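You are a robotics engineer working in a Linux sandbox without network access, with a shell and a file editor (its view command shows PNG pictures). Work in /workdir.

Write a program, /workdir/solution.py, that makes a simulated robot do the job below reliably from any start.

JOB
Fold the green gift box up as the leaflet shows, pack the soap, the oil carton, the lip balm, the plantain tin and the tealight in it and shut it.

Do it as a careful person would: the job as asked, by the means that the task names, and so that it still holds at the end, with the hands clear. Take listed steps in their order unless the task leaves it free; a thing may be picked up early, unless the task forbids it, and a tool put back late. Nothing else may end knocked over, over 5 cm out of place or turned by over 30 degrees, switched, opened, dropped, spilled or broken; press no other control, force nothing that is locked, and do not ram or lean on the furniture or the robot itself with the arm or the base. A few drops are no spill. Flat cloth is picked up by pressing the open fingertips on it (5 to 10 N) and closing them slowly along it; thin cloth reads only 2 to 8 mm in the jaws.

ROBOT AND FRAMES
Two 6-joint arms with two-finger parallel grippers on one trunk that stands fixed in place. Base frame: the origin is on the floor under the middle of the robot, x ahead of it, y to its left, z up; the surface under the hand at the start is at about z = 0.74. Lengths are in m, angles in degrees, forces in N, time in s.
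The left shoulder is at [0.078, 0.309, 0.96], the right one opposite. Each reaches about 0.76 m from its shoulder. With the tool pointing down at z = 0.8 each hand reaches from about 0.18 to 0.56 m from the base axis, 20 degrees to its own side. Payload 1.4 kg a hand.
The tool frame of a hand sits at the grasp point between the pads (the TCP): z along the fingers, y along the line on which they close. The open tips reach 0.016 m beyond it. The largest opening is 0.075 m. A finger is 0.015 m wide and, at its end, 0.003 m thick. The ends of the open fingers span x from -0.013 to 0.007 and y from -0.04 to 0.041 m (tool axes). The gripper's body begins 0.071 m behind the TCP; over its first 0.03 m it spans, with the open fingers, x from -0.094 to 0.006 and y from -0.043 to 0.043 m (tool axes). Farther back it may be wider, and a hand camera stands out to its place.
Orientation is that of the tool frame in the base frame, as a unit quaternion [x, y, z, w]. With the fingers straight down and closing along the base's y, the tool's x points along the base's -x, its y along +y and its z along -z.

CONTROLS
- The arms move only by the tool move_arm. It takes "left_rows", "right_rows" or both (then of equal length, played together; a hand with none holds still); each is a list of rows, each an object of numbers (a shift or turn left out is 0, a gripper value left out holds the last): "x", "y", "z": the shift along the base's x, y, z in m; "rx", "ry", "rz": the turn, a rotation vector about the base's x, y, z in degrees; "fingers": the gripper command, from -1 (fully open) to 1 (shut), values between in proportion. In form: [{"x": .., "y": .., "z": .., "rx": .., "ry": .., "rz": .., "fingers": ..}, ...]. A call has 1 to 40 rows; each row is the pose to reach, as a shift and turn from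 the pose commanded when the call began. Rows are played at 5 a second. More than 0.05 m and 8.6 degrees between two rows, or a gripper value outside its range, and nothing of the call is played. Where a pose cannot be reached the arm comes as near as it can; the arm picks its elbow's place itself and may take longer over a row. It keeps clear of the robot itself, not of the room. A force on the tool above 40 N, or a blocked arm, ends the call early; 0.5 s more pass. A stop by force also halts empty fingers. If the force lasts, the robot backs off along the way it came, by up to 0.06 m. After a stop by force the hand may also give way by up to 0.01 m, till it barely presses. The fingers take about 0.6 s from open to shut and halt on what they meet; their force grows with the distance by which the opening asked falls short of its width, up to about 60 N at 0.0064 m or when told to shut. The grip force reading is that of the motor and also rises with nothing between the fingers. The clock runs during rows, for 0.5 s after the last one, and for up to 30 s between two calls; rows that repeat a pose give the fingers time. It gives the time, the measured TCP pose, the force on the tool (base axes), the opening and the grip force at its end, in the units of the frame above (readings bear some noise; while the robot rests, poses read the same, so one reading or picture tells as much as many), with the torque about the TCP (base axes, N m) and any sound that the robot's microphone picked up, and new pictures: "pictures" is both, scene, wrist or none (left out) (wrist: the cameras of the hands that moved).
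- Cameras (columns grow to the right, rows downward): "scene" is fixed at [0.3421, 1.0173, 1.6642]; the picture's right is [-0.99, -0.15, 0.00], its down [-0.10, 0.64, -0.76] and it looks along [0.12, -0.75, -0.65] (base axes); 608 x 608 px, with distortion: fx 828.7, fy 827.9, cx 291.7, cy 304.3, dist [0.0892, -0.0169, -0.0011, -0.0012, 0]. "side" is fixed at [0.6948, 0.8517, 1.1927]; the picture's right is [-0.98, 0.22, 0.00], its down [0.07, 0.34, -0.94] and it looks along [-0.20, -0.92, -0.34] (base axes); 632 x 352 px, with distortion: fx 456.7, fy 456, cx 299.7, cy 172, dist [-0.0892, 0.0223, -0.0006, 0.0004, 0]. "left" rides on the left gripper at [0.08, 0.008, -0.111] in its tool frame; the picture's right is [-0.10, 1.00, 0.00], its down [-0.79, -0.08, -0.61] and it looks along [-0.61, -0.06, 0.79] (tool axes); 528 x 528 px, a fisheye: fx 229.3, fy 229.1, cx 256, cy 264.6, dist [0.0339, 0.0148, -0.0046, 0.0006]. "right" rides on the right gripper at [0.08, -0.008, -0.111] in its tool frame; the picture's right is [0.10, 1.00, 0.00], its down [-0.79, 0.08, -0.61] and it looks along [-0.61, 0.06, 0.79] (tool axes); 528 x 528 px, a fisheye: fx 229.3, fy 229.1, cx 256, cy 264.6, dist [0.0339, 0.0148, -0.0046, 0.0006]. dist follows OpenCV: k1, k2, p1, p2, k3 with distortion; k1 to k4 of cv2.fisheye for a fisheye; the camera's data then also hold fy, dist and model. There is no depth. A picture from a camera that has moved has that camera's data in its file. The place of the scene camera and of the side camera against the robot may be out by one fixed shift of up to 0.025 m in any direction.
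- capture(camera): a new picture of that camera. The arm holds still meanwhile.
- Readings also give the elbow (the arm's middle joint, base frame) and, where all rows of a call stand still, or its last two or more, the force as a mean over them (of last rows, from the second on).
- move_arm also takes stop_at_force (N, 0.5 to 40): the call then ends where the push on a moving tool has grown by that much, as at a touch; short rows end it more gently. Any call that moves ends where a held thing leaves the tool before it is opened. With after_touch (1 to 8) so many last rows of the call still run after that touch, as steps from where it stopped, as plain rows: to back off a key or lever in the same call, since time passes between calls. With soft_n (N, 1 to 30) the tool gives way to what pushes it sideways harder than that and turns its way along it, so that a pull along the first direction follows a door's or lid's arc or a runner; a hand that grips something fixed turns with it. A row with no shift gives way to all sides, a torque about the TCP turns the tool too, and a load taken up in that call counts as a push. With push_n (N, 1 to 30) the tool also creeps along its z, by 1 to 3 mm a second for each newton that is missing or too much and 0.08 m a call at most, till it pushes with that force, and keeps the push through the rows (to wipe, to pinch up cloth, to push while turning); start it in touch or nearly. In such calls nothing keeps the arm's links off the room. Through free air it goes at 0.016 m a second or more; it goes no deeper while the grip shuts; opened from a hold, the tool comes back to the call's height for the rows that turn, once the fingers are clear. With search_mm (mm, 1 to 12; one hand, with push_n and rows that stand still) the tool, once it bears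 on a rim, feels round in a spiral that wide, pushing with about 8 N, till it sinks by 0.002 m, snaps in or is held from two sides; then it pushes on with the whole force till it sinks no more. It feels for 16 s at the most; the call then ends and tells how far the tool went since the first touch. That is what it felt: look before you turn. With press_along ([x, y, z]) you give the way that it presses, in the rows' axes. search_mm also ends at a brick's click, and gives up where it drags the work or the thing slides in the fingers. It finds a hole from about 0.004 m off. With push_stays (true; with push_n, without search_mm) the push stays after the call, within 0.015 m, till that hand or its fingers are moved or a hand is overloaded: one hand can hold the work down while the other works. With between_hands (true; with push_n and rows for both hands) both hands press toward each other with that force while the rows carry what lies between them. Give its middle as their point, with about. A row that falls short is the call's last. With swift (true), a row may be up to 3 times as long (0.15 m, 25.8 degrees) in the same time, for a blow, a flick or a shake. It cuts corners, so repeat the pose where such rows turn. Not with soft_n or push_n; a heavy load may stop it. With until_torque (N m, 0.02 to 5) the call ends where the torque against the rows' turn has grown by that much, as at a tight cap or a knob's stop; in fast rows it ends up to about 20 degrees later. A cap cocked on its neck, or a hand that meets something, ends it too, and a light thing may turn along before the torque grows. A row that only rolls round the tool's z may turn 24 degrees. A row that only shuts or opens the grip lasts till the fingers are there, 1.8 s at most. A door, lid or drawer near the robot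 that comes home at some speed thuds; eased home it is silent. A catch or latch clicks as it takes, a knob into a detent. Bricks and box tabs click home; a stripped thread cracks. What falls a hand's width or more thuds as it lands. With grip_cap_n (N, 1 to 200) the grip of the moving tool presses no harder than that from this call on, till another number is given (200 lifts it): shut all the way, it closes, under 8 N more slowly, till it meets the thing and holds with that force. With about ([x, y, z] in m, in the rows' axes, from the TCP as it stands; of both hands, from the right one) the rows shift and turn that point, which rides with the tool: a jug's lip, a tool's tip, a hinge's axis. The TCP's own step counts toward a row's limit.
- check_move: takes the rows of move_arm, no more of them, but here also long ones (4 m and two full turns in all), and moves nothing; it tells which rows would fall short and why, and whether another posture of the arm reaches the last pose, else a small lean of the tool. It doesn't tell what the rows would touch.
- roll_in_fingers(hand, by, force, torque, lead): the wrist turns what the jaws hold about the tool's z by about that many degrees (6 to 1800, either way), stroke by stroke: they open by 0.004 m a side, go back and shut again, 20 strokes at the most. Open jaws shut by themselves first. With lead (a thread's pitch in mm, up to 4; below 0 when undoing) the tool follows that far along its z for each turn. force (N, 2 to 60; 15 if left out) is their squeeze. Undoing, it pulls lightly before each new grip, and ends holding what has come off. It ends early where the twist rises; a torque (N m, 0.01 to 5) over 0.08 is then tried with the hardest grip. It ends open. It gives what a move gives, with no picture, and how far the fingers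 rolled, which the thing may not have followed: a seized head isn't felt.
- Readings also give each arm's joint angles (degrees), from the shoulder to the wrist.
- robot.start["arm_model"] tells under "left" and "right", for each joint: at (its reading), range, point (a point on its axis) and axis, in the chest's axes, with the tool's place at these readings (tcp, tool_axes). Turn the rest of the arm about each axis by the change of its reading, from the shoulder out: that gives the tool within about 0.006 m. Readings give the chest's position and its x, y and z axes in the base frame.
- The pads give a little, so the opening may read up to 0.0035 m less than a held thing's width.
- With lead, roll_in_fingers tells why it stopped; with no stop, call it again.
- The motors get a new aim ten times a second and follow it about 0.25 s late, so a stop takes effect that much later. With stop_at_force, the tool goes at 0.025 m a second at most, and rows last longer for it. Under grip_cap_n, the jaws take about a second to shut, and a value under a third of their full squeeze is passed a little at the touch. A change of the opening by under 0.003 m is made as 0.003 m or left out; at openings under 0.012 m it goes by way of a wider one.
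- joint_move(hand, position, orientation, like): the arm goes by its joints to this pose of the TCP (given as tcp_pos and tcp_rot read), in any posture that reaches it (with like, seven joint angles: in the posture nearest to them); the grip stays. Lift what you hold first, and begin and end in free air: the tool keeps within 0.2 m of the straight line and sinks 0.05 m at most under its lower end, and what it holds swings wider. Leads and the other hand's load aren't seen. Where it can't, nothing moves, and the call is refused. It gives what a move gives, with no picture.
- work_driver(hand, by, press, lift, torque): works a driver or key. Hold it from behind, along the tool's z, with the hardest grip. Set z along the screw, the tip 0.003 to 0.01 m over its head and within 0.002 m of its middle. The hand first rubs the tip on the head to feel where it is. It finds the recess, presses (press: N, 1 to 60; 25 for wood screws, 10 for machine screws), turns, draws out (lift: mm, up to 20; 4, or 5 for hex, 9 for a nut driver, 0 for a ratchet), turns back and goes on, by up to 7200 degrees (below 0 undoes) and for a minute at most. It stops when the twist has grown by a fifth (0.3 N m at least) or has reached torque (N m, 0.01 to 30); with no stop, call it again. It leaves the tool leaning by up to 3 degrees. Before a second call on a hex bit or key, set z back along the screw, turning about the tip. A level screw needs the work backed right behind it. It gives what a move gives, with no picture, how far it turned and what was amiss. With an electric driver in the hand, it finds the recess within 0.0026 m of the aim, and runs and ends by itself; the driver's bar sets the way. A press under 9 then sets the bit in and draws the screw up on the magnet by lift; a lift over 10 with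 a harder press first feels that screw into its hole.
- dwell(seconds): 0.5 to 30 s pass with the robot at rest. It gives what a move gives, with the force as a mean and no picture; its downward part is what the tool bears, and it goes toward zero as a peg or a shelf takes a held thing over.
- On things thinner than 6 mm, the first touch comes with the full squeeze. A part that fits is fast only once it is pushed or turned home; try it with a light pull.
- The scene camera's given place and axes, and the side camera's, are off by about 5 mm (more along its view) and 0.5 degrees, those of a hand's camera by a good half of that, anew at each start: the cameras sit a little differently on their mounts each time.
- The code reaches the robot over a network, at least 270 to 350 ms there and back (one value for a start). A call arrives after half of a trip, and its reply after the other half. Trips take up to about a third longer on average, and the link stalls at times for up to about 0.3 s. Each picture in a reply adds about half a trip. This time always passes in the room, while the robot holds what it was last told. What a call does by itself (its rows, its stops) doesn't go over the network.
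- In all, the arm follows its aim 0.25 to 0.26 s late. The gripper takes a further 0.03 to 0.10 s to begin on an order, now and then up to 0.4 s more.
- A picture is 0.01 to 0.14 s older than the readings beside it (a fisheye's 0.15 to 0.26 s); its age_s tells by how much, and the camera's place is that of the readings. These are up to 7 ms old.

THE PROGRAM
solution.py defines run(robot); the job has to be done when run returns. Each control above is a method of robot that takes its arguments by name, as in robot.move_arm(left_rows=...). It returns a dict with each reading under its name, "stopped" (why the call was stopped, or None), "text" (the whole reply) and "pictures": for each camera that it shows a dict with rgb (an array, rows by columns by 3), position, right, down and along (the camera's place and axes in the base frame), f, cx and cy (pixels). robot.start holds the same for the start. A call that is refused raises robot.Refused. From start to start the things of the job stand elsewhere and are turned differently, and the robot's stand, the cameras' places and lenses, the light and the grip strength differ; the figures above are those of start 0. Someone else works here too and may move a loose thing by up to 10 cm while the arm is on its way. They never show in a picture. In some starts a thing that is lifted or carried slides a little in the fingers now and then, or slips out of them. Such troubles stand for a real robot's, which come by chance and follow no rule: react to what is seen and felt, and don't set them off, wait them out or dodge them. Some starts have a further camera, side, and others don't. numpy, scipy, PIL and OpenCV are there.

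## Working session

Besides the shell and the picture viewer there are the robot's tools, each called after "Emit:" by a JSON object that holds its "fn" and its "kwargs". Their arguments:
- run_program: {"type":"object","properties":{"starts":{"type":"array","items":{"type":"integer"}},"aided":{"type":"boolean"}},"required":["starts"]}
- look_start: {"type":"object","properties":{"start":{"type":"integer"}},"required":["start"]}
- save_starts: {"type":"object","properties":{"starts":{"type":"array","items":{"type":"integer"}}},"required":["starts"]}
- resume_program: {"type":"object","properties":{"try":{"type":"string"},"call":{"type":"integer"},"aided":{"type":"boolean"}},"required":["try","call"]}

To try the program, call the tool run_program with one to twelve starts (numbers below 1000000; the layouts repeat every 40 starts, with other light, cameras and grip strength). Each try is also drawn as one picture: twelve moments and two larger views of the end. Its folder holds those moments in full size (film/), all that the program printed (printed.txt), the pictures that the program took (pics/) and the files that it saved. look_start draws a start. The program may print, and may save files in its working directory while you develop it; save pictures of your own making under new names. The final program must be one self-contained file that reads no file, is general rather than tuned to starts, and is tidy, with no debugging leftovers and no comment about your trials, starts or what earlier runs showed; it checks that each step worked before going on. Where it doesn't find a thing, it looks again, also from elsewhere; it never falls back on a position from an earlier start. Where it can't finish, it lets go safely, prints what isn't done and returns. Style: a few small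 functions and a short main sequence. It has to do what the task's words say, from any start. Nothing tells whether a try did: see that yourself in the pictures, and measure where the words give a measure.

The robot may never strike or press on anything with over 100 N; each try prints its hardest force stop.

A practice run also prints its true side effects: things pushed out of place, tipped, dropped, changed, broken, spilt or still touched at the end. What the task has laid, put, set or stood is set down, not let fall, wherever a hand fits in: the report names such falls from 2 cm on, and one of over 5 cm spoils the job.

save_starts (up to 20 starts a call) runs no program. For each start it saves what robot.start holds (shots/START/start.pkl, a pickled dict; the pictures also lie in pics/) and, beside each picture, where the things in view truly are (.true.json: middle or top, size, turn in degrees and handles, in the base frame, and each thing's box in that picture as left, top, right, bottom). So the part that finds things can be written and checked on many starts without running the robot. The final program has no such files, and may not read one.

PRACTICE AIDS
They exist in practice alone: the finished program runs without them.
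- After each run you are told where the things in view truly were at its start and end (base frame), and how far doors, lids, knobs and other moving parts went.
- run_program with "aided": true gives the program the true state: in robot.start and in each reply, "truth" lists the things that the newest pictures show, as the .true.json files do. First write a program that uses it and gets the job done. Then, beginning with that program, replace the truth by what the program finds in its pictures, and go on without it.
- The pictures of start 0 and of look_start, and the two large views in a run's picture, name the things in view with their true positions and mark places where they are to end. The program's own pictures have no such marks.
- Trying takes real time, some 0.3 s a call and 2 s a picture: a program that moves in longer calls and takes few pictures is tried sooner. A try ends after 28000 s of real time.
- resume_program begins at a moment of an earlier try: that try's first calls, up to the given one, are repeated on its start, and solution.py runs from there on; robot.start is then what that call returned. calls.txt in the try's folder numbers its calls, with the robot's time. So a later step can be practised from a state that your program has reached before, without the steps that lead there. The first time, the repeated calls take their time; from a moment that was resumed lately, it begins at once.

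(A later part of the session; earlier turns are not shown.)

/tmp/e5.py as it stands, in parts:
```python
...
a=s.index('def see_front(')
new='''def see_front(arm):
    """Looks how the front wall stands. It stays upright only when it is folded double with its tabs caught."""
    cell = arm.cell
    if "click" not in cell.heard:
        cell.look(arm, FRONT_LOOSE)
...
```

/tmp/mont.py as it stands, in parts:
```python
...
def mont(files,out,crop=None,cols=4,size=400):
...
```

View /tmp/a.png

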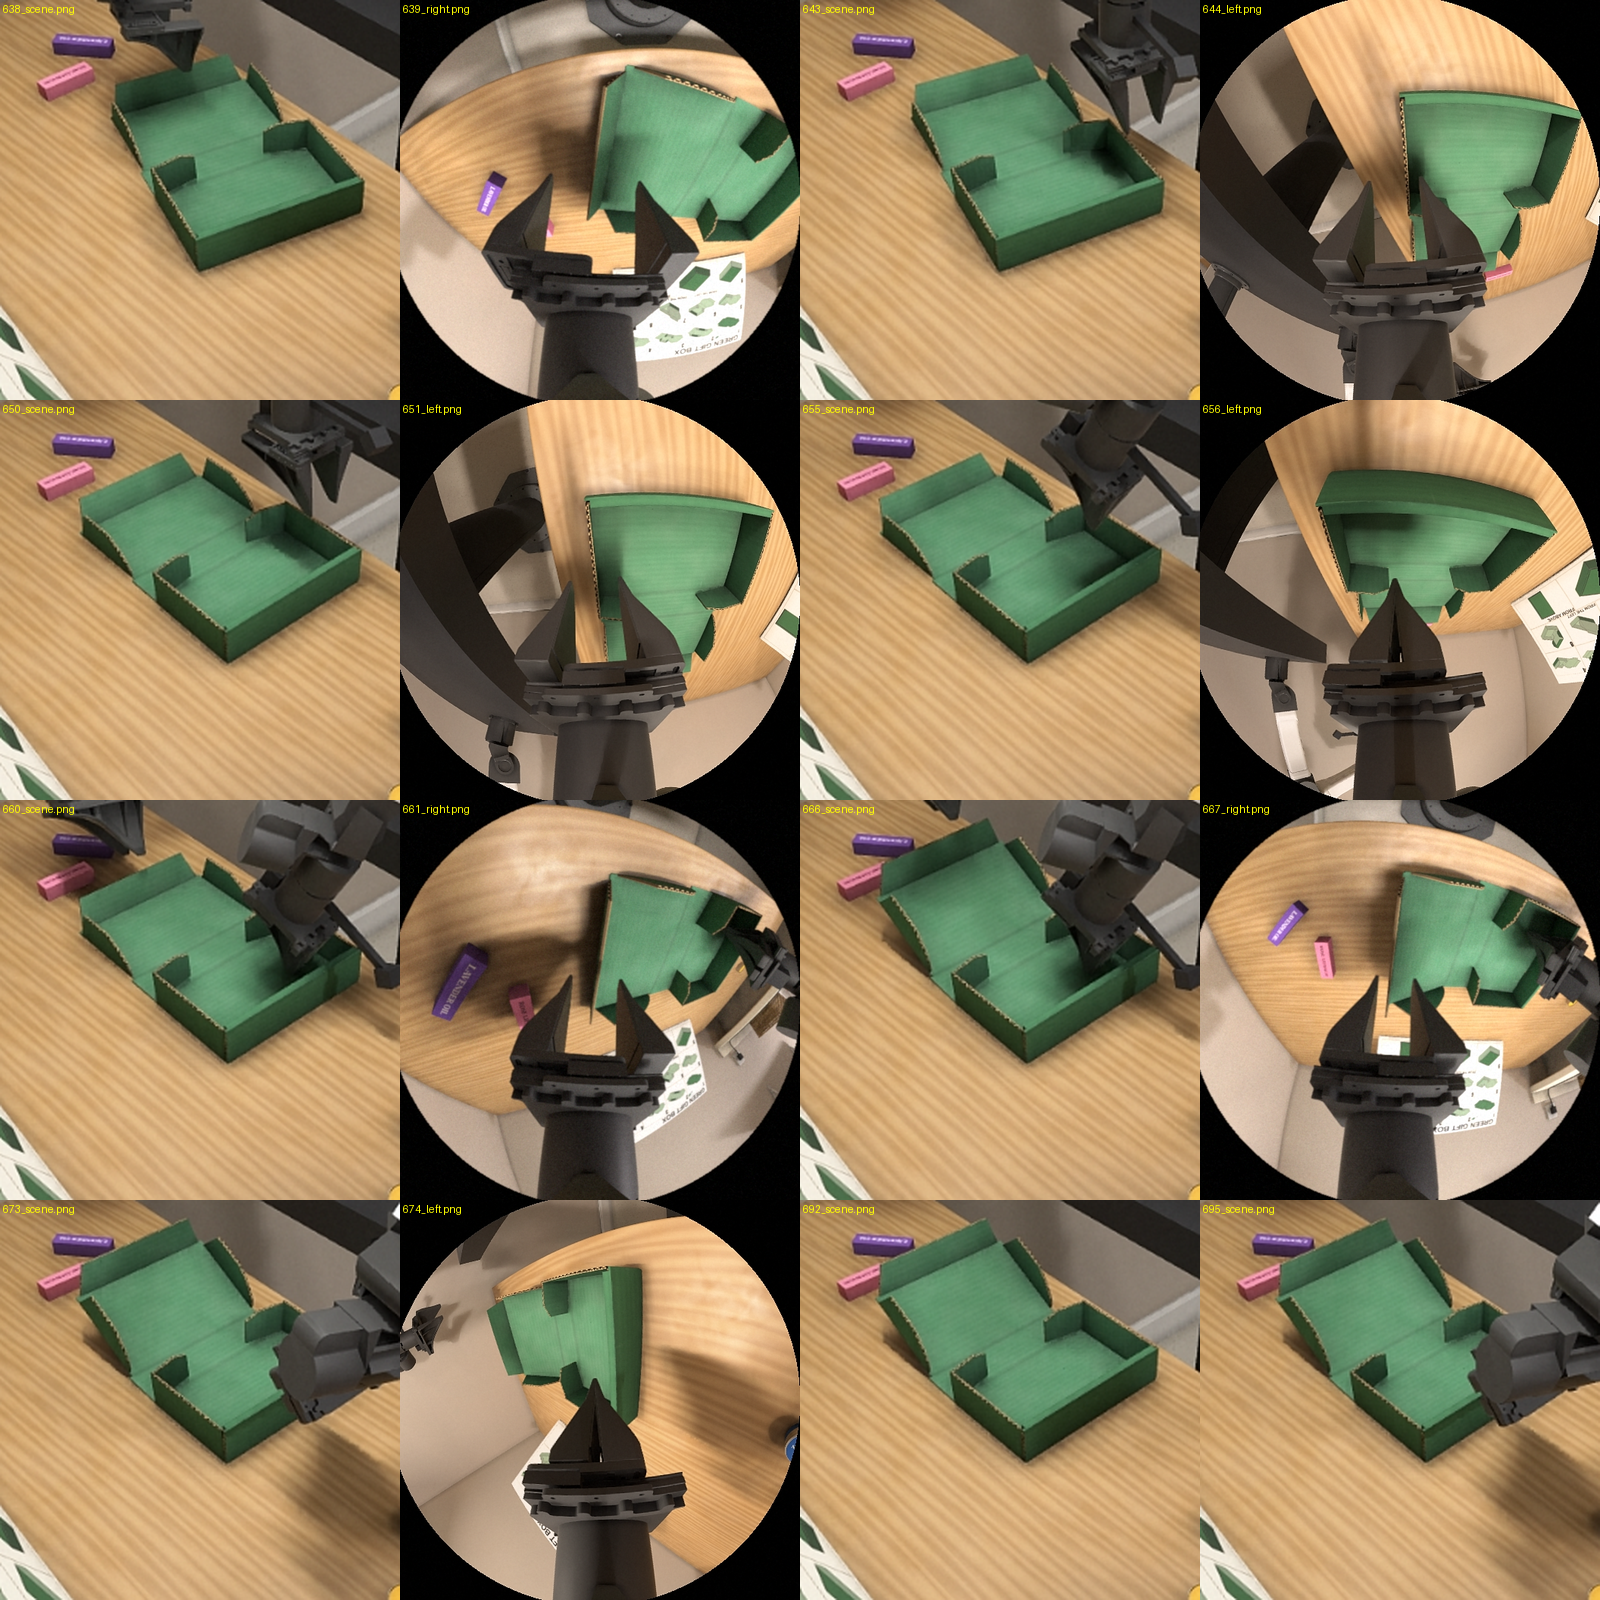

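```bash
cd /workdir; cat lg.py; ls -d runs/09[0-9]_* | tr '\n' ' '; echo; ls runs/098_start* | head -20; N=098 python3 lg.py '^[LK]' | head -5 | cut -c1-400
```

```text
"""lg.py REGEX [starts] [from-to]: lines of the newest run's logs"""
import sys,glob,re,os
n=os.environ.get("N") or sorted(glob.glob("/workdir/runs/*"))[-1].split("/")[-1][:3]
for d in sorted(glob.glob(f'/workdir/runs/{n}_*')):
    if len(sys.argv)>2 and sys.argv[2] and d.split('start')[-1] not in sys.argv[2].split(','): continue
    print('==',d[14:]); a,b=map(int,sys.argv[3].split('-')) if len(sys.argv)>3 else (0,9999); k=0
    for l in open(d+'/log.txt'):
        m=re.match(r'[mLS] (\d+)',l); k=int(m.group(1)) if m else k
        if re.search(sys.argv[1],l) and a<=k<=b: print(re.sub(r'\s+',' ',l).replace('[ ','[').replace(' ]',']')[:int(os.environ.get('W',170))])
runs/090_start3 runs/091_start23 runs/091_start42 runs/091_start44 runs/091_start45 runs/091_start47 runs/091_start51 runs/091_start54 runs/091_start55 runs/091_start58 runs/091_start74 runs/091_start75 runs/091_start78 runs/092_start40 runs/092_start43 runs/092_start46 runs/092_start48 runs/092_start53 runs/092_start56 runs/092_start59 runs/092_start61 runs/092_start66 runs/092_start67 runs/092_start71 runs/092_start77 runs/093_start59 runs/094_start59 runs/095_start59 runs/096_start59 runs/097_start59 runs/098_start107 runs/098_start40 runs/098_start49 runs/098_start52 runs/098_start57 runs/098_start63 runs/098_start67 runs/098_start68 runs/098_start70 runs/098_start80 runs/099_start59 
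runs/098_start107:
calls.txt
cell.pkl
film
film.png
log.txt
looks.pkl
pics
printed.txt
solution.py

runs/098_start40:
calls.txt
cell.pkl
film
film.png
log.txt
looks.pkl
pics
printed.txt
== 098_start107
L 3 survey<carry_out - 313 d[6.1 3. 1.] err 
L 4 survey<carry_out - 314 d[6.1 3.2 1.] err 
L 8 search<survey l 431 d[3.6 3.1 0.9] err [-0.2 0.2 0.4 0.7 -0.9 2.7] 
L 12 search<survey r 538 d[-1.4 -2.7 0.6] err [0.8 -0.3 0.4 -1.6 -0.5 -3.2] Traceback (most recent call last):
  File "/workdir/lg.py", line 9, in <module>
    if re.search(sys.argv[1],l) and a<=k<=b: print(re.sub(r'\s+',' ',l).replace('[ ','[').replace(' ]',']')[:int(os.environ.get('W',170))])
                                             ~~~~~^^^^^^^^^^^^^^^^^^^^^^^^^^^^^^^^^^^^^^^^^^^^^^^^^^^^^^^^^^^^^^^^^^^^^^^^^^^^^^^^^^^^^^^^^
BrokenPipeError: [Errno 32] Broken pipe
```

```bash
cd /workdir; cat dev.py | head -120; sed -n '/^PANELS/,/^INDEX/p' src/1_base.py
```

```text
"""development hooks round main.py: log, snapshots"""
import os, main as M, numpy as np, sys, pickle, glob, copy, traceback, time, cv2
np.set_printoptions(precision=1,suppress=True,linewidth=220)
TRUE={'front wall':'front','wall top':'top','inner wall':'inner','back wall':'back','lid':'lid','lid flap':'flap'}
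for s,n in (('left','far'),('right','near')): TRUE.update({s+' side':n+' side',s+' front ear':n+' front ear',s+' back ear':n+' back ear',s+' lid wing':n+' wing'})
SHORT={n:(''.join(w[0] for w in n.split()) if ' ' in n else n) for n in TRUE.values()}
class G: n=0; ang={}; box=np.zeros(3); tilt=0; things={}; shown={}; sbox=np.zeros(3); snaps={}; looks=[]; t0=time.time()
def say(*a): open('log.txt','a').write(' '.join(str(x) for x in a)+'\n')
def I(v): return '('+' '.join('%.0f'%x for x in v)+')'
def truth(r):
    for t in r.get('truth',[]):
        n=t['name'].replace('green gift box','').strip()
        if n in TRUE and 'now' in t: G.ang[TRUE[n]]=t['now']
        elif n=='': G.box=np.array([t['centre'][0]*1e3,t['centre'][1]*1e3,t['yaw']%360-180]); G.tilt=t['tilt']
        elif 'centre' in t: G.things[n]=t
def where():
    f=sys._getframe(2); out=[]
    while f:
        if f.f_code.co_filename.endswith(('main.py','solution.py','exp.py')) and f.f_code.co_name not in ('play','call','capture','run'): out.append(f.f_code.co_name)
        f=f.f_back
    return '<'.join(out[:2])
def changes():
    o=''
    if (abs(G.box-G.sbox)>[1.5,1.5,.8]).any(): o+=' box'+I(G.box); G.sbox=G.box
    if G.tilt>1: o+=' tilt%.0f'%G.tilt
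    for k,v in G.ang.items():
        if abs(v-G.shown.get(k,0))>2: o+=' %s=%.0f'%(SHORT[k],v); G.shown[k]=v
    return o
_call=M.Cell.call
def call(c,control,**a):
    r=_call(c,control,**a); G.n+=1; truth(r)
    if control=='move_arm':
        arm=c.arms[M.LEFT if 'left_rows' in a else M.RIGHT]; tip=M.carry(np.linalg.inv(c.box())@arm.where(),M.TIP)
        ex=' '.join(l for l in r['text'].split('\n') if l.startswith('heard'))+(' STOP '+r['stopped'][:45] if r['stopped'] else '')+(' REACH '+r['text'][r['text'].index('out of reach')-60:][:160] if 'out of reach' in r['text'] else '')
        say('m',G.n,'t%d'%r['time'],where(),arm.name[0],I(tip),'e'+I(arm.miss(arm.way.pose)),'w%.0f'%arm.width(),'g%.0f'%r[arm.name+'_gripper_force'],changes(),ex)
    return r
M.Cell.call=call
def state(c):
    d={k:v for k,v in c.__dict__.items() if k not in ('robot','reply','arms')}
    return copy.deepcopy((d,{h:{k:v for k,v in a.__dict__.items() if k!='cell'} for h,a in c.arms.items()}))
def snap(c): G.snaps[G.n]=(c.reply['time'],c.reply['left_tcp_pos'],c.reply['right_tcp_pos'],state(c))
_look=M.Cell.look
def look(c,arm=None,*loose,**kw):
    before=state(c); out=_look(c,arm,*loose,**kw); inv=np.linalg.inv
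    G.looks.append(dict(n=G.n,before=before,hand=arm and arm.hand,loose=loose,kw=kw,reply={k:v for k,v in c.reply.items() if k not in ('pictures','truth')},ang=dict(G.ang),box=G.box,cams=[G.cams[k] for k in ['scene']+([arm.name] if arm else [])]))
    bad=' '.join('%s:%.0f/%.0f'%(SHORT[k],v,G.ang[k]) for k,v in c.angles.items() if k in G.ang and abs(v-G.ang[k])>3.5)
    say('L',G.n,where(),arm.name[0] if arm else '-',c.support,'d'+str(c.spot-G.box) if G.ang else I(c.spot),'err',arm.error if arm else '','T%.0f/%.0f'%(M.fold_of(c,'back'),G.ang.get('back',0)+G.ang.get('lid',0)) if kw else '','BAD '+bad if bad else '',changes(),
        '' if G.ang else ' '.join('%s~%.0f'%(SHORT[k],c.angles[k]) for g in loose for k in g[0])); return out
M.Cell.look=look
_back=M.Cell.back_off
def back_off(c,*l): say('B',G.n,traceback.format_exc()[-120:].replace('\n','|')); _back(c,*l)
M.Cell.back_off=back_off
_cap=M.Cell.capture; G.cams={}; G.npic=0
def capture(c,camera):
    p=_cap(c,camera); G.npic+=1; G.cams[camera]=({k:v for k,v in c.reply['pictures'][camera].items() if k!='rgb'},camera,G.npic); return p
M.Cell.capture=capture
_move=M.Arm.move
def move(a,*w,**k): _move(a,*w,**k); snap(a.cell)
M.Arm.move=move
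def step(name):
    f=getattr(M,name)
    def g(c,*a,**k):
        n=G.n; out=f(c,*a,**k)
        if G.n==n: return out
        c.call('dwell',seconds=.5); snap(c)
        say('S',G.n,'t%d'%c.reply['time'],name,*[getattr(x,'name',x) for x in a][:1],'box'+I(G.box if G.ang else c.spot),' '.join('%s=%.0f'%(SHORT[k],v) for k,v in (G.ang or c.angles).items() if abs(v)>2)); return out
    setattr(M,name,g)
for n in ('survey','clear_way','crease','slide','turn_ear','raise_wall','stand_back','lock_front','pack','tuck_lid','press_lid'): step(n)
_notice=M.notice
def notice(t,views,floor=0):
    ok=_notice(t,views,floor); tr=G.things.get(t.name)
    say('N',t.name,ok,I(t.spot) if ok else '','true'+I([*np.array(tr['centre'])*1e3,(tr['yaw'])%180-90,tr['tilt']]) if tr else ''); return ok
M.notice=notice
_pair=M.best_pair
def best_pair(*a):
    s,w,h=_pair(*a); say('P',round(s) if w else None,w and (w.hand,np.round(w.style).tolist(),h.style[0])); return s,w,h
M.best_pair=best_pair
_stroke=M.stroke
def stroke(arm,name,at,lean,most,firm):
    a=M.fold_of(arm.cell,name); _stroke(arm,name,at,lean,most,firm); R=at(0,0,0,0).pose
    say('K',name,arm.name[0],'lean%d'%lean,'sway%.0f'%np.degrees(np.arcsin(-R[2,0])),'%.0f->%.0f'%(a,M.fold_of(arm.cell,name)),'true',*['%.0f'%G.ang.get(k,0) for k in [name]+['inner']*(name=='top')])
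M.stroke=stroke
def start(robot,fresh,resumed=None):
    truth(robot.start)
    try:
        if robot.start['time']==0: fresh(robot)
        else:
            hit=[]
            for f in sorted(glob.glob('/workdir/runs/*/cell.pkl'))[::-1]:
                if os.path.getsize(f)<100: continue
                hit+=[(abs(v[0]-robot.start['time'])+200*np.abs(np.subtract([v[1],v[2]],[robot.start['left_tcp_pos'],robot.start['right_tcp_pos']])).max(),f,n,v) for n,v in pickle.load(open(f,'rb')).items()]
                if hit and min(h[0] for h in hit)<.03: break
            off,f,n,v=min(hit,key=lambda h:h[0]); hit=[(n,v)]; say('match',off,robot.start['time'],robot.start['left_tcp_pos'],robot.start['right_tcp_pos']); assert off<1
            G.n,(_,_,_,(d,arms))=hit[-1]; c=M.Cell.__new__(M.Cell); d.setdefault('gains',dict(scene=1,left=1,right=1)); c.__dict__.update(d,robot=robot,reply=robot.start,arms={})
            for h,a in arms.items(): c.arms[h]=M.Arm.__new__(M.Arm); c.arms[h].__dict__.update(a,cell=c)
            say('resumed',f,G.n); resumed(c)
    except Exception: say('X',traceback.format_exc()[-420:].replace('\n','|'))
    finally: pickle.dump(G.snaps,open('cell.pkl','wb')); pickle.dump(G.looks,open('looks.pkl','wb')); say('wall',round(time.time()-G.t0))

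def limit(name,n):
    f=getattr(M,name); k=[0]
    def g(*a,**kw):
        k[0]+=1
        if k[0]>n: raise Exception('limit '+name)
        return f(*a,**kw)
    setattr(M,name,g)
PANELS = lay_out()
INDEX = {name: k for k, name in enumerate(PANELS)}
```

```bash
cd /workdir; for f in runs/09[128]_*/log.txt runs/08[7-9]_*/log.txt; do echo -n "$(echo $f | cut -d/ -f2) "; grep -E '^S .*(crease flap|raise_wall back|stand_back)' $f | sed -E 's/^S [0-9]+ t[0-9]+ //; s/(box\([^)]*\)|[nf]s=[0-9]+|front=[0-9]+|top=[0-9]+|inner=[0-9]+|[nf]fe=[0-9]+|[nf]w=[0-9]+|flap=[0-9]+)//g; s/ +/ /g; s/crease flap/C/; s/raise_wall back/R/; s/stand_back [^b]*b/S b/' | tr '\n' '|'; echo; done | cut -c1-190
```

```text
091_start23 C fbe=80 nbe=81 |R back=19 fbe=82 nbe=82 |S back=47 fbe=87 lid=15 nbe=87 |
091_start42 C nbe=80 fbe=80 |R nbe=82 back=16 lid=9 fbe=82 |S be=86 back=46 lid=14 fbe=86 |
091_start44 C nbe=80 fbe=80 |R nbe=82 lid=13 back=14 fbe=81 |S be=86 lid=14 back=46 fbe=86 |
091_start45 
091_start47 C nbe=81 fbe=80 |R nbe=82 back=19 lid=9 fbe=81 |S be=86 back=47 lid=16 fbe=87 |
091_start51 C fbe=80 nbe=81 |R lid=8 fbe=81 back=17 nbe=82 |S be=86 back=47 nbe=86 |
091_start54 C nbe=82 fbe=80 |R nbe=82 lid=8 back=21 fbe=82 |S be=86 lid=15 back=46 fbe=86 |
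091_start55 
091_start58 C nbe=82 fbe=80 |R nbe=82 lid=7 back=17 fbe=82 |S be=86 lid=14 back=46 fbe=86 |
091_start74 C nbe=80 fbe=80 |R lid=8 back=16 nbe=82 fbe=82 |S back=46 nbe=86 fbe=86 |
091_start75 C nbe=82 fbe=80 |R nbe=82 lid=10 back=19 fbe=82 |S be=86 lid=15 back=46 fbe=86 |
091_start78 C nbe=81 fbe=81 |R nbe=82 lid=7 back=20 fbe=82 |S be=86 lid=16 back=47 fbe=86 |
092_start40 C nbe=82 fbe=81 |R lid=4 nbe=82 back=18 fbe=82 |S be=87 back=47 fbe=87 |
092_start43 C nbe=81 fbe=80|R nbe=82 back=17 lid=8 fbe=82|S be=86 back=46 lid=15 fbe=86|
092_start46 C nbe=80 fbe=81 |R lid=6 nbe=82 back=18 fbe=82 |S be=86 back=47 fbe=86 |
092_start48 C nbe=80 fbe=80 |R nbe=82 lid=16 back=15 fbe=81 |S be=86 lid=17 back=46 fbe=86 |
092_start53 C nbe=80 fbe=80 |R nbe=82 back=16 lid=10 fbe=82 |S be=86 back=46 lid=16 fbe=86 |
092_start56 C nbe=81 fbe=80 |R nbe=82 back=16 lid=9 fbe=82 |S be=86 back=46 lid=14 fbe=86 |
092_start59 C nbe=81 fbe=80 |R nbe=83 lid=7 back=17 fbe=82 |S be=86 lid=16 back=46 fbe=86 |
092_start61 C nbe=81 fbe=80|R nbe=82 lid=7 back=17 fbe=82|S be=86 lid=16 back=47 fbe=86|
092_start66 C nbe=81 fbe=80 |R nbe=82 lid=7 back=21 fbe=82 |S be=86 lid=15 back=47 fbe=86 |
092_start67 C nbe=81 fbe=80|R nbe=83 lid=6 back=18 fbe=82|S be=87 lid=15 back=47 fbe=87|
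092_start71 C nbe=82 fbe=80|R nbe=82 back=17 lid=7 fbe=82|S be=86 back=47 lid=15 fbe=86|
092_start77 C nbe=81 fbe=80 |R nbe=82 lid=8 back=16 fbe=81 |S be=86 lid=13 back=46 fbe=86 |
098_start107 C nbe=81 fbe=80 |R lid=7 nbe=82 back=16 fbe=82 |S be=86 back=47 fbe=86 |
098_start40 C nbe=80 fbe=80 |R lid=7 nbe=82 back=17 fbe=82 |S be=86 back=46 fbe=86 |
098_start49 
098_start52 C nbe=80 fbe=80 |R nbe=82 lid=7 back=18 fbe=82 |S be=86 lid=16 back=46 fbe=86 |
098_start57 C nbe=82 fbe=79 |R nbe=83 back=13 lid=14 fbe=81 |S be=86 back=46 lid=15 fbe=86 |
098_start63 C nbe=80 fbe=81 |R nbe=82 back=19 lid=6 fbe=82 |S be=86 back=47 lid=15 fbe=86 |
098_start67 C nbe=81 fbe=81|R nbe=83 lid=4 back=19 fbe=82|S be=86 lid=16 back=47 fbe=87|
098_start68 C nbe=81 fbe=80 |R lid=5 back=19 nbe=82 fbe=82 |S back=47 nbe=87 fbe=87 |
098_start70 C nbe=80 fbe=80 |R nbe=82 back=17 lid=10 fbe=82 |S be=86 back=46 lid=16 fbe=86 |
098_start80 C nbe=80 fbe=80|R lid=9 nbe=82 back=17 fbe=82|S be=87 back=47 fbe=87|
087_start17 C nbe=81 fbe=80 |R lid=12 back=14 nbe=82 fbe=81 |S back=46 nbe=86 fbe=86 |
087_start23 
087_start28 C nbe=81 fbe=80 |R lid=6 back=18 nbe=82 fbe=82 |S back=47 nbe=86 fbe=86 |
087_start30 C nbe=81 fbe=80 |R nbe=82 back=17 lid=7 fbe=82 |S be=86 back=47 lid=15 fbe=86 |
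087_start36 C nbe=81 fbe=80 |R back=18 lid=6 nbe=82 fbe=82 |S back=47 lid=16 nbe=86 fbe=86 |
087_start9 
088_start10 
088_start12 
088_start15 
088_start20 
088_start22 
088_start28 
088_start29 
088_start30 
088_start33 
088_start39 
088_start64 
088_start9 
089_start17 C nbe=81 fbe=80 |R lid=8 back=16 nbe=82 fbe=81 |S back=46 nbe=86 fbe=86 |
089_start23 C fbe=80 nbe=81 |R back=18 fbe=82 lid=6 nbe=82 |S back=47 fbe=87 lid=15 nbe=87 |
089_start41 C nbe=81 fbe=81|R nbe=82 back=21 lid=7 fbe=82|S be=86 back=47 lid=16 fbe=86|
089_start50 C nbe=80 fbe=80 |R nbe=82 back=16 lid=9 fbe=82 |S be=86 back=47 lid=15 fbe=86 |
089_start55 
089_start60 C nbe=81 fbe=81 |R lid=3 back=19 nbe=82 fbe=82 |S back=47 nbe=87 fbe=87 |
089_start62 C nbe=81 fbe=81|R nbe=82 lid=6 back=21 fbe=82|S be=86 lid=16 back=47 fbe=86|
089_start65 C nbe=81 fbe=80 |R lid=7 back=18 nbe=82 fbe=82 |S back=47 nbe=87 fbe=87 |
089_start69 C nbe=80 fbe=80|R lid=8 nbe=82 back=18 fbe=82|S be=86 back=47 fbe=86|
089_start72 C nbe=80 fbe=80 |R nbe=82 back=17 lid=8 fbe=82 |S be=86 back=47 lid=16 fbe=86 |
089_start79 C nbe=80 fbe=81 |R nbe=82 back=18 lid=6 fbe=82 |S be=86 back=46 lid=16 fbe=86 |
089_start9 C nbe=80 fbe=80 |R nbe=82 lid=13 back=17 fbe=81 |S be=86 lid=14 back=46 fbe=86 |
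```

```bash
cd /workdir; sed -n '/^def lay_out/,/^PANELS/p' src/1_base.py; cat src/4_plan.py
```

```text
def lay_out():
    """The flat blank: each panel's parent, a point on its crease, its way from there, its outline."""
    def across(parent, v, out, half):
        return Panel(parent, (0, v), out, np.array(half + [(-a, b) for a, b in half[::-1]]))

    panels = {
        "floor": across(None, 0, 90, [(101.5, 66.5), (101.5, -66.5)]),
        "front": across("floor", 66.5, 90, [(100.3, 115.5), (100.3, 66.5)]),
        "top": across("front", 115.5, 90, [(97.5, 122.4), (97.5, 115.5)]),
        "inner": across("top", 122.4, 90, [(37, 169.5), (38, 172.5), (71, 172.5), (72, 169.5),
                                           (94.6, 169.5), (97.5, 122.4)]),
        "back": across("floor", -66.5, -90, [(100.3, -66.5), (100.3, -115.7)]),
        "lid": across("back", -115.7, -90, [(97, -115.7), (97, -238.6)]),
        "flap": across("lid", -238.6, -90, [(90.5, -238.6), (79.8, -276)]),
    }
    for g, end in ((-1, "near"), (1, "far")):
        for name, parent, hinge, out, outline in (
            ("side", "floor", (101.5, 0), 90 - 90 * g,
             [(101.5, 63.2), (149.1, 63.2), (149.1, -63.2), (101.5, -63.2)]),
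            ("front ear", end + " side", (101.5, 63.2), 90,
             [(103, 123.3), (137.7, 123.3), (147.3, 103), (147.4, 63.2), (103, 63.2)]),
            ("back ear", end + " side", (101.5, -63.2), -90,
             [(103, -63.2), (147.4, -63.2), (147.3, -97), (138, -117.1), (103, -117.1)]),
            ("wing", "lid", (97, -190), 90 - 90 * g,
             [(97, -119.8), (110.6, -125.8), (120.8, -136.4), (130.4, -151.7), (136.9, -167),
              (136.9, -213), (97, -229)]),
        ):
            panels[f"{end} {name}"] = Panel(parent, (g * hinge[0], hinge[1]), out,
                                            np.array(outline)[::g] * [g, 1])
    return panels


PANELS = lay_out()
# ---------------------------------------------------------------- choosing postures

# The arm as balls: link, middle, radius.
BALLS = [(1, (0, 0, 130), 45), (2, (30, 0, 40), 50), (2, (110, 0, 60), 40), (2, (180, 0, 60), 40),
         (3, (0, 0, 0), 65), (3, (0, 0, -37), 65), (4, (0, 0, 0), 65), (5, (-44, 0, -110), 35),
         (5, (-70, 25, -70), 25), (5, (-70, -25, -70), 25), (5, (-15, 25, -70), 25), (5, (-15, -25, -70), 25),
         (5, (30, 0, -120), 15), (5, (80, 0, -115), 25)]
FINGER_BALLS = (-3, 8, 6), (-12, -18, 12), (-12, -45, 16), (-60, -45, 16)
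TRUNK = 145
INNER, OUTER = -1, 1

# A way to do a step: the hand, the poses it passes, a penalty, and the values that define it.
Option = namedtuple("Option", "hand ways cost style")


def hand_points(width):
    """The corners of the fingers' bases, of the gripper and its camera, and last the two fingertips."""
    return np.array([(x, g * (width / 2 + 26), -55) for g in (1, -1) for x in (6, -88)]
                    + [(x, y, -71) for x in (-94, 6) for y in (-43, 43)]
                    + [(100, 0, -100), (0, width / 2, 16), (0, -width / 2, 16)])


def gap(A, B):
    return (np.linalg.norm(A[:, None, :3] - B[:, :3], axis=2) - A[:, 3:] - B[:, 3]).min()


def room(hand, ways):
    """The least margin of the ways to the joints' ends, the table and the trunk, and the balls they sweep."""
    margin, swept = np.inf, []
    for way in ways:
        q, reserve = joints_for(hand, way.pose)
        if reserve < 0:
            return reserve, None
        frames = links(hand, q)
        fingers = [(5, (x, g * (way.width / 2 + r), z), r) for g in (1, -1) for x, z, r in FINGER_BALLS]
        balls = np.array([(*carry(frames[k], p), r) for k, p, r in BALLS + fingers])
        high = balls[4:][balls[4:, 2] > TABLE + 90]
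        margin = min(margin, 2 * reserve, (high[:, 0] - high[:, 3]).min(initial=np.inf) - TRUNK,
                     carry(way.pose, hand_points(way.width)[:-2])[:, 2].min() - TABLE - 5)
        swept.append(balls)
    return margin, np.vstack(swept)


def obstacles(cell, without=()):
    """The raised panels' edges and the things on the table, as balls."""
    edges = cell.edges([name for name in without if name in PANELS])[::2]
    balls = [(*p, -13) for p in edges[edges[:, 2] > TABLE + 8]]
    balls += [(*p, -4) for thing in cell.things if thing.name not in without for p in thing.rim()]
    return np.array(balls + [(0, 0, 0, 0)])


def ranked(options, in_the_way=None):
    """The options that can be done, best first, each with its score and the balls it sweeps."""
    found = []
    for option in options:
        margin, balls = room(option.hand, option.ways)
        if margin > 0 and in_the_way is not None:
            margin = min(margin, gap(balls, in_the_way))
        if margin > 0:
            found.append((min(margin, 28) - option.cost, option, balls))
    return sorted(found, key=lambda entry: -entry[0])


def pointing(point, R, force=0):
    """The way with the shut fingertips on a point, pressing down."""
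    return Way(pose(point - R @ TIP, R), 0, push(R @ TIP, [0, 0, -force]))


def holds(cell, hand, spots):
    """Options for pinning the blank down with the shut fingers."""
    for spot, tilt, turn, roll in product(spots, (0, 15, 30, 42), (-35, 0, 35), (-60, 0, 60)):
        point = carry(cell.box(), [*spot, CARD])
        x, y, _ = point - shoulder(hand)
        R = rz(atan(y, x) + turn) @ ry(-tilt) @ rz(roll) @ DOWN
        cost = 0.05 * abs(tilt - 15) + 0.02 * (abs(roll) + abs(turn)) + 0.2 * max(0, 300 - np.hypot(x, y))
        if point[0] > cell.table_edge + 20:
            yield Option(hand, [pointing(point, R)], cost, (spot, R))


def best_pair(cell, options, spots):
    """The best option for the work together with a hold for the other hand, and their score."""
    best, in_the_way, found = (-np.inf, None, None), obstacles(cell), {}
    for score, work, balls in ranked(options):
        if score <= best[0]:
            break
        if work.hand not in found:
            found[work.hand] = ranked(holds(cell, -work.hand, spots), in_the_way)
        for hold_score, hold, hold_balls in found[work.hand]:
            if min(score - hold.cost, hold_score - work.cost) > best[0]:
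                apart = gap(balls, hold_balls) - 22
                total = min(score - hold.cost, hold_score - work.cost, apart - work.cost - hold.cost)
                if apart > 0 and total > best[0]:
                    best = total, work, hold
    return best


def in_plane(box, spot, out, flip, sway):
    """Ways of a hand that closes in the upright plane through a spot, with x along the heading out.

    Each puts one fingertip at (x, z) with the tool leaning inward; inner and outer are the
    forces (outward, downward) that the two fingertips put on the work.
    """
    plane = box @ pose([*spot, 0], rz(out))

    def at(x, z, lean, width, tip=INNER, inner=(0, 0), outer=(0, 0), ask=None):
        R = plane[:3, :3] @ ry(-lean) @ rx(sway) @ rz(90 * flip) @ DOWN
        levers = {g: R @ (TIP - [0, flip * g * width / 2, 0]) for g in (INNER, 0, OUTER)}
        load = sum(push(levers[g], plane[:3, :3] @ [f[0], 0, -f[1]]) for g, f in ((INNER, inner), (OUTER, outer)))
        return Way(pose(carry(plane, [x, 0, z]) - levers[tip], R), width if ask is None else ask, load)

    return at


def on_panel(box, name, point, along, flip):
    """Ways with the fingertips on both faces of a panel at a point, pointing along a heading in it."""
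    def at(angles, width, back=0):
        R = rz(along) @ np.array([[0, 0, 1], [-flip, 0, 0], [0, -flip, 0]])
        grasp = pose([*point, CARD / 2] - R @ (TIP + [0, 0, back]), R)
        return Way(box @ panel_poses(angles)[INDEX[name]] @ grasp, width)

    return at


def stances(sways=range(-40, 41, 10)):
    return [(hand, flip, sway) for hand, flip, sway in product(NAME, (1, -1), sways) if sway * flip > -25]
```

```bash
cd /workdir; N=098 W=200 python3 lg.py 'swing_panel|turn_ear|^L.*turn_ear' 57 | sed -n '14,28p'; N=098 W=200 python3 lg.py '^K.*(wing|side)|squash' 57,63 | grep -v set_anchor | cut -c1-130 | head -70
```

```text
L 223 approach<swing_panel r 242 d[-0.5 -3.1 0.6] err [-0.6 0.1 0.3 -1.8 -1.9 -0.6] BAD ffe:91/82 
m 224 t512 move<swing_panel r (107 -101 29) e(-0 2 -0) w3 g18 
m 225 t518 move<swing_panel r (84 -28 33) e(2 -4 -1) w3 g18 fbe=149 
m 226 t522 move<swing_panel r (67 -62 75) e(-1 -1 3) w20 g0 fbe=81 
L 229 turn_ear<run_step r 265 d[-2.1 -2.8 -0.2] err [-0.8 0.1 0.7 -1.8 -1.8 -0.7] BAD ffe:90/82 
S 234 t539 turn_ear far back ear box(369 -7 -1) nfe=82 ns=79 ffe=82 fbe=81 fs=85 
L 243 approach<swing_panel r 282 d[-2.2 -1.8 0.3] err [-0.7 -0.1 0.2 -1.3 -1.4 -0.4] BAD ffe:90/82 
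m 244 t563 move<swing_panel r (-89 -97 27) e(-2 0 3) w3 g18 ns=84 nbe=22 
m 245 t570 move<swing_panel r (-86 -28 31) e(-0 -4 -0) w3 g18 nbe=150 
m 246 t574 move<swing_panel r (-62 -62 77) e(-4 -1 1) w20 g0 box(370 -9 0) ns=80 nbe=83 
L 249 turn_ear<run_step r 339 d[-2.9 -1.4 -0.2] err [-0.4 0.1 0.3 -1.7 -1.4 -0.5] BAD ffe:90/82 
S 253 t589 turn_ear near back ear box(370 -9 0) nfe=82 ns=80 nbe=82 ffe=82 fbe=81 fs=85 
L 1421 approach<swing_panel l 255 d[-2.8 -1.9 1.1] err [-0.2 -0.4 -0.3 0.4 0.7 -4.6] BAD inner:0/4 nfe:72/82 ffe:97/82 
m 1422 t3198 move<swing_panel l (-5 126 28) e(5 -1 4) w2 g26 box(373 7 -1) 
m 1423 t3202 move<swing_panel l (-6 81 76) e(6 4 1) w2 g26 box(373 8 -2) top=33 inner=-2 front=68 
== 098_start57
K near side l lean45 sway10 0->6 true 6 
K near side l lean36 sway-0 6->18 true 19 
m 50 t101 move<squash l (-105 28 21) e(22 -7 -13) w44 g12 box(388 -6 1) ns=64 
K near side l lean45 sway20 17->34 true 34 
m 60 t120 move<squash l (-81 3 8) e(2 -3 -0) w17 g2 ns=129 
K near side l lean36 sway20 34->78 true 77 
m 86 t177 move<squash l (-66 29 12) e(11 -5 1) w27 g1 nfe=-8 ns=139 nbe=-8 
K near side l lean45 sway10 78->81 true 80 
K far side l lean45 sway-0 0->-0 true 0 
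K far side l lean45 sway-0 -0->5 true 6 
K far side l lean45 sway-0 5->22 true 23 
m 143 t306 move<squash l (82 3 7) e(1 -3 0) w18 g0 fs=130 
K far side l lean45 sway-0 22->72 true 71 
m 153 t326 move<squash l (57 2 11) e(1 -2 2) w29 g1 ffe=-15 fbe=-15 fs=142 
K far side l lean45 sway-0 72->86 true 85 
m 1342 t3036 move<squash l (13 121 32) e(7 -18 -25) w50 g0 box(389 -23 0) ffe=87 fs=91 STOP stopped in row 10 (left hand): the for
m 1386 t3131 move<squash r (-27 118 18) e(7 -16 -11) w47 g12 box(368 -3 -1) top=55 inner=16 
m 1403 t3160 move<squash r (-26 96 5) e(6 3 3) w14 g0 box(369 -2 -1) top=130 inner=12 nfe=84 ffe=84 
K far wing r lean45 sway-0 -0->-0 true 5 
K far wing r lean45 sway-0 -0->27 true 28 
m 1505 t3368 move<squash r (64 -192 7) e(4 2 1) w12 g0 box(383 22 -1) fw=157 
K far wing r lean45 sway-0 27->86 true 83 
m 1515 t3388 move<squash r (51 -192 9) e(7 2 1) w18 g0 box(388 23 -1) fw=157 
K far wing r lean45 sway-0 86->94 true 93 
K near wing r lean45 sway-0 0->4 true 3 
K near wing r lean45 sway-0 4->4 true 4 
K near wing r lean45 sway-0 4->4 true 3 
K near wing r lean45 sway-0 4->8 true 8 
K near wing r lean45 sway-0 8->25 true 26 
m 1598 t3580 move<squash r (-94 -199 15) e(27 3 -8) w36 g6 box(427 -1 -11) nw=66 
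K near wing r lean45 sway10 25->44 true 42 
m 1612 t3604 move<squash r (-72 -197 7) e(11 5 1) w14 g0 nw=148 
K near wing r lean45 sway20 44->90 true 88 
m 1647 t3690 move<squash r (-36 -217 11) e(6 -1 2) w28 g0 box(426 -2 -11) 
m 1657 t3708 move<squash r (-38 -217 10) e(8 -0 3) w27 g0 flap=14 
m 1667 t3727 move<squash r (-32 -217 17) e(2 0 -4) w31 g0 flap=30 
m 1681 t3749 move<squash r (-6 -221 13) e(7 6 -3) w42 g0 flap=98 
== 098_start63
K far side l lean45 sway-0 -0->3 true 3 
K far side l lean45 sway-0 3->4 true 4 
K far side l lean45 sway-0 4->14 true 15 
m 81 t161 move<squash l (101 -1 19) e(-17 -5 -11) w46 g8 fs=73 
K far side l lean45 sway-0 14->38 true 38 
m 91 t182 move<squash l (72 -1 7) e(3 2 2) w18 g0 ffe=-19 fs=142 fbe=-19 
K far side l lean45 sway-0 38->84 true 82 
K near side l lean45 sway10 0->9 true 8 
m 128 t266 move<squash l (-98 33 6) e(17 -8 1) w20 g0 box(404 15 17) ns=30 
K near side l lean45 sway10 9->30 true 30 
m 138 t286 move<squash l (-85 51 4) e(10 -8 3) w12 g2 nbe=-3 ns=136 nfe=-3 
K near side l lean45 sway10 30->82 true 81 
m 153 t324 move<squash l (52 21 15) e(5 0 -2) w29 g7 ffe=-32 fs=148 fbe=-32 STOP stopped in row 16 (left hand): the held thing 
m 154 t326 move<squash l (50 20 11) e(7 2 3) w28 g3 ffe=-34 fbe=-34 
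K far side l lean45 sway10 83->90 true 89 
m 526 t1190 move<squash r (-21 120 15) e(1 -17 -8) w48 g9 box(369 -5 0) top=55 inner=13 
m 536 t1210 move<squash r (-23 99 4) e(3 1 4) w19 g0 box(371 -5 0) top=121 inner=11 
K far wing r lean45 sway-0 -0->-0 true 3 
K far wing r lean45 sway-0 -0->27 true 27 
m 634 t1418 move<squash r (69 -190 6) e(-1 -0 2) w12 g0 fw=148 
K far wing r lean45 sway-0 27->79 true 77 
m 644 t1438 move<squash r (51 -193 6) e(6 3 4) w19 g0 box(377 16 -2) fw=157 
K far wing r lean45 sway-0 79->93 true 93 
K near wing r lean45 sway-0 0->4 true 3 
K near wing r lean45 sway-0 4->16 true 15 
m 697 t1565 move<squash r (-77 -197 8) e(8 5 -1) w13 g0 nw=31 
K near wing r lean45 sway10 16->31 true 31 
m 707 t1584 move<squash r (-75 -196 9) e(9 4 -1) w16 g0 nw=137 
K near wing r lean45 sway10 31->86 true 84 
m 717 t1615 move<squash r (-63 -196 9) e(8 4 -0) w16 g0 nw=151 
K near wing r lean45 sway10 86->92 true 91 
```

```bash
cd /workdir; awk '$2>1240 && $2<1420' runs/106_start215/calls.txt | tr '\n' ';' | sed 's/ s move_arm//g'; ls runs/106_start215/pics/*.png | tail -44 | xargs -n1 basename | tr '\n' ' '
```

```text
544 1244.3;545 1249.6;546 1250.9 s dwell;547 1251.2 s capture;548 1251.7 s capture;549 1256.1;550 1259.9;551 1261.2;552 1263.6;553 1264.9 s dwell;554 1265.2 s capture;555 1265.8 s capture;556 1274.5;557 1280.5;558 1281.9 s dwell;559 1282.2 s capture;560 1282.7 s capture;561 1285.5;562 1286.6;563 1290.1;564 1296.2;565 1299.0;566 1301.9;567 1303.2;568 1304.5 s dwell;569 1304.8 s capture;570 1305.3 s capture;571 1308.9;572 1310.2 s dwell;573 1310.5 s capture;574 1311.1 s capture;575 1314.0;576 1315.4;577 1318.9;578 1325.0;579 1327.9;580 1330.6;581 1331.9;582 1333.2 s dwell;583 1333.5 s capture;584 1334.0 s capture;585 1337.0;586 1338.3 s dwell;587 1338.7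 s capture;588 1339.2 s capture;589 1342.2;590 1343.4;591 1346.9;592 1351.6;593 1354.4;594 1357.6;595 1358.9;596 1360.2 s dwell;597 1360.6 s capture;598 1361.2 s capture;599 1380.2;600 1382.2;601 1388.7;602 1389.0 s capture;603 1407.9;604 1409.2 s dwell;605 1409.5 s capture;606 1410.0 s capture;498_left.png 504_scene.png 505_left.png 509_scene.png 510_right.png 519_scene.png 520_right.png 529_scene.png 530_right.png 539_scene.png 540_right.png 549_scene.png 550_right.png 559_scene.png 560_right.png 569_scene.png 570_right.png 574_scene.png 575_left.png 581_scene.png 582_left.png 586_scene.png 587_right.png 596_scene.png 597_right.png 600_scene.png 601_right.png 610_scene.png 611_right.png 614_scene.png 615_right.png 624_scene.png 625_right.png 629_scene.png 632_scene.png 633_left.png 637_scene.png 640_scene.png 641_left.png 645_scene.png 648_scene.png 649_left.png 653_scene.png 654_scene.png 
```

```bash
cd /workdir; python3 -c "
import sys,glob; sys.path.insert(0,'/tmp'); from mont import mont
f=[x for x in sorted(glob.glob('runs/106_start215/pics/*.png')) if 580<int(x.split('/')[-1][:3])<630]
mont(f,'/tmp/a.png',(230,170,530,470))
"
```

```text
(no output)
```

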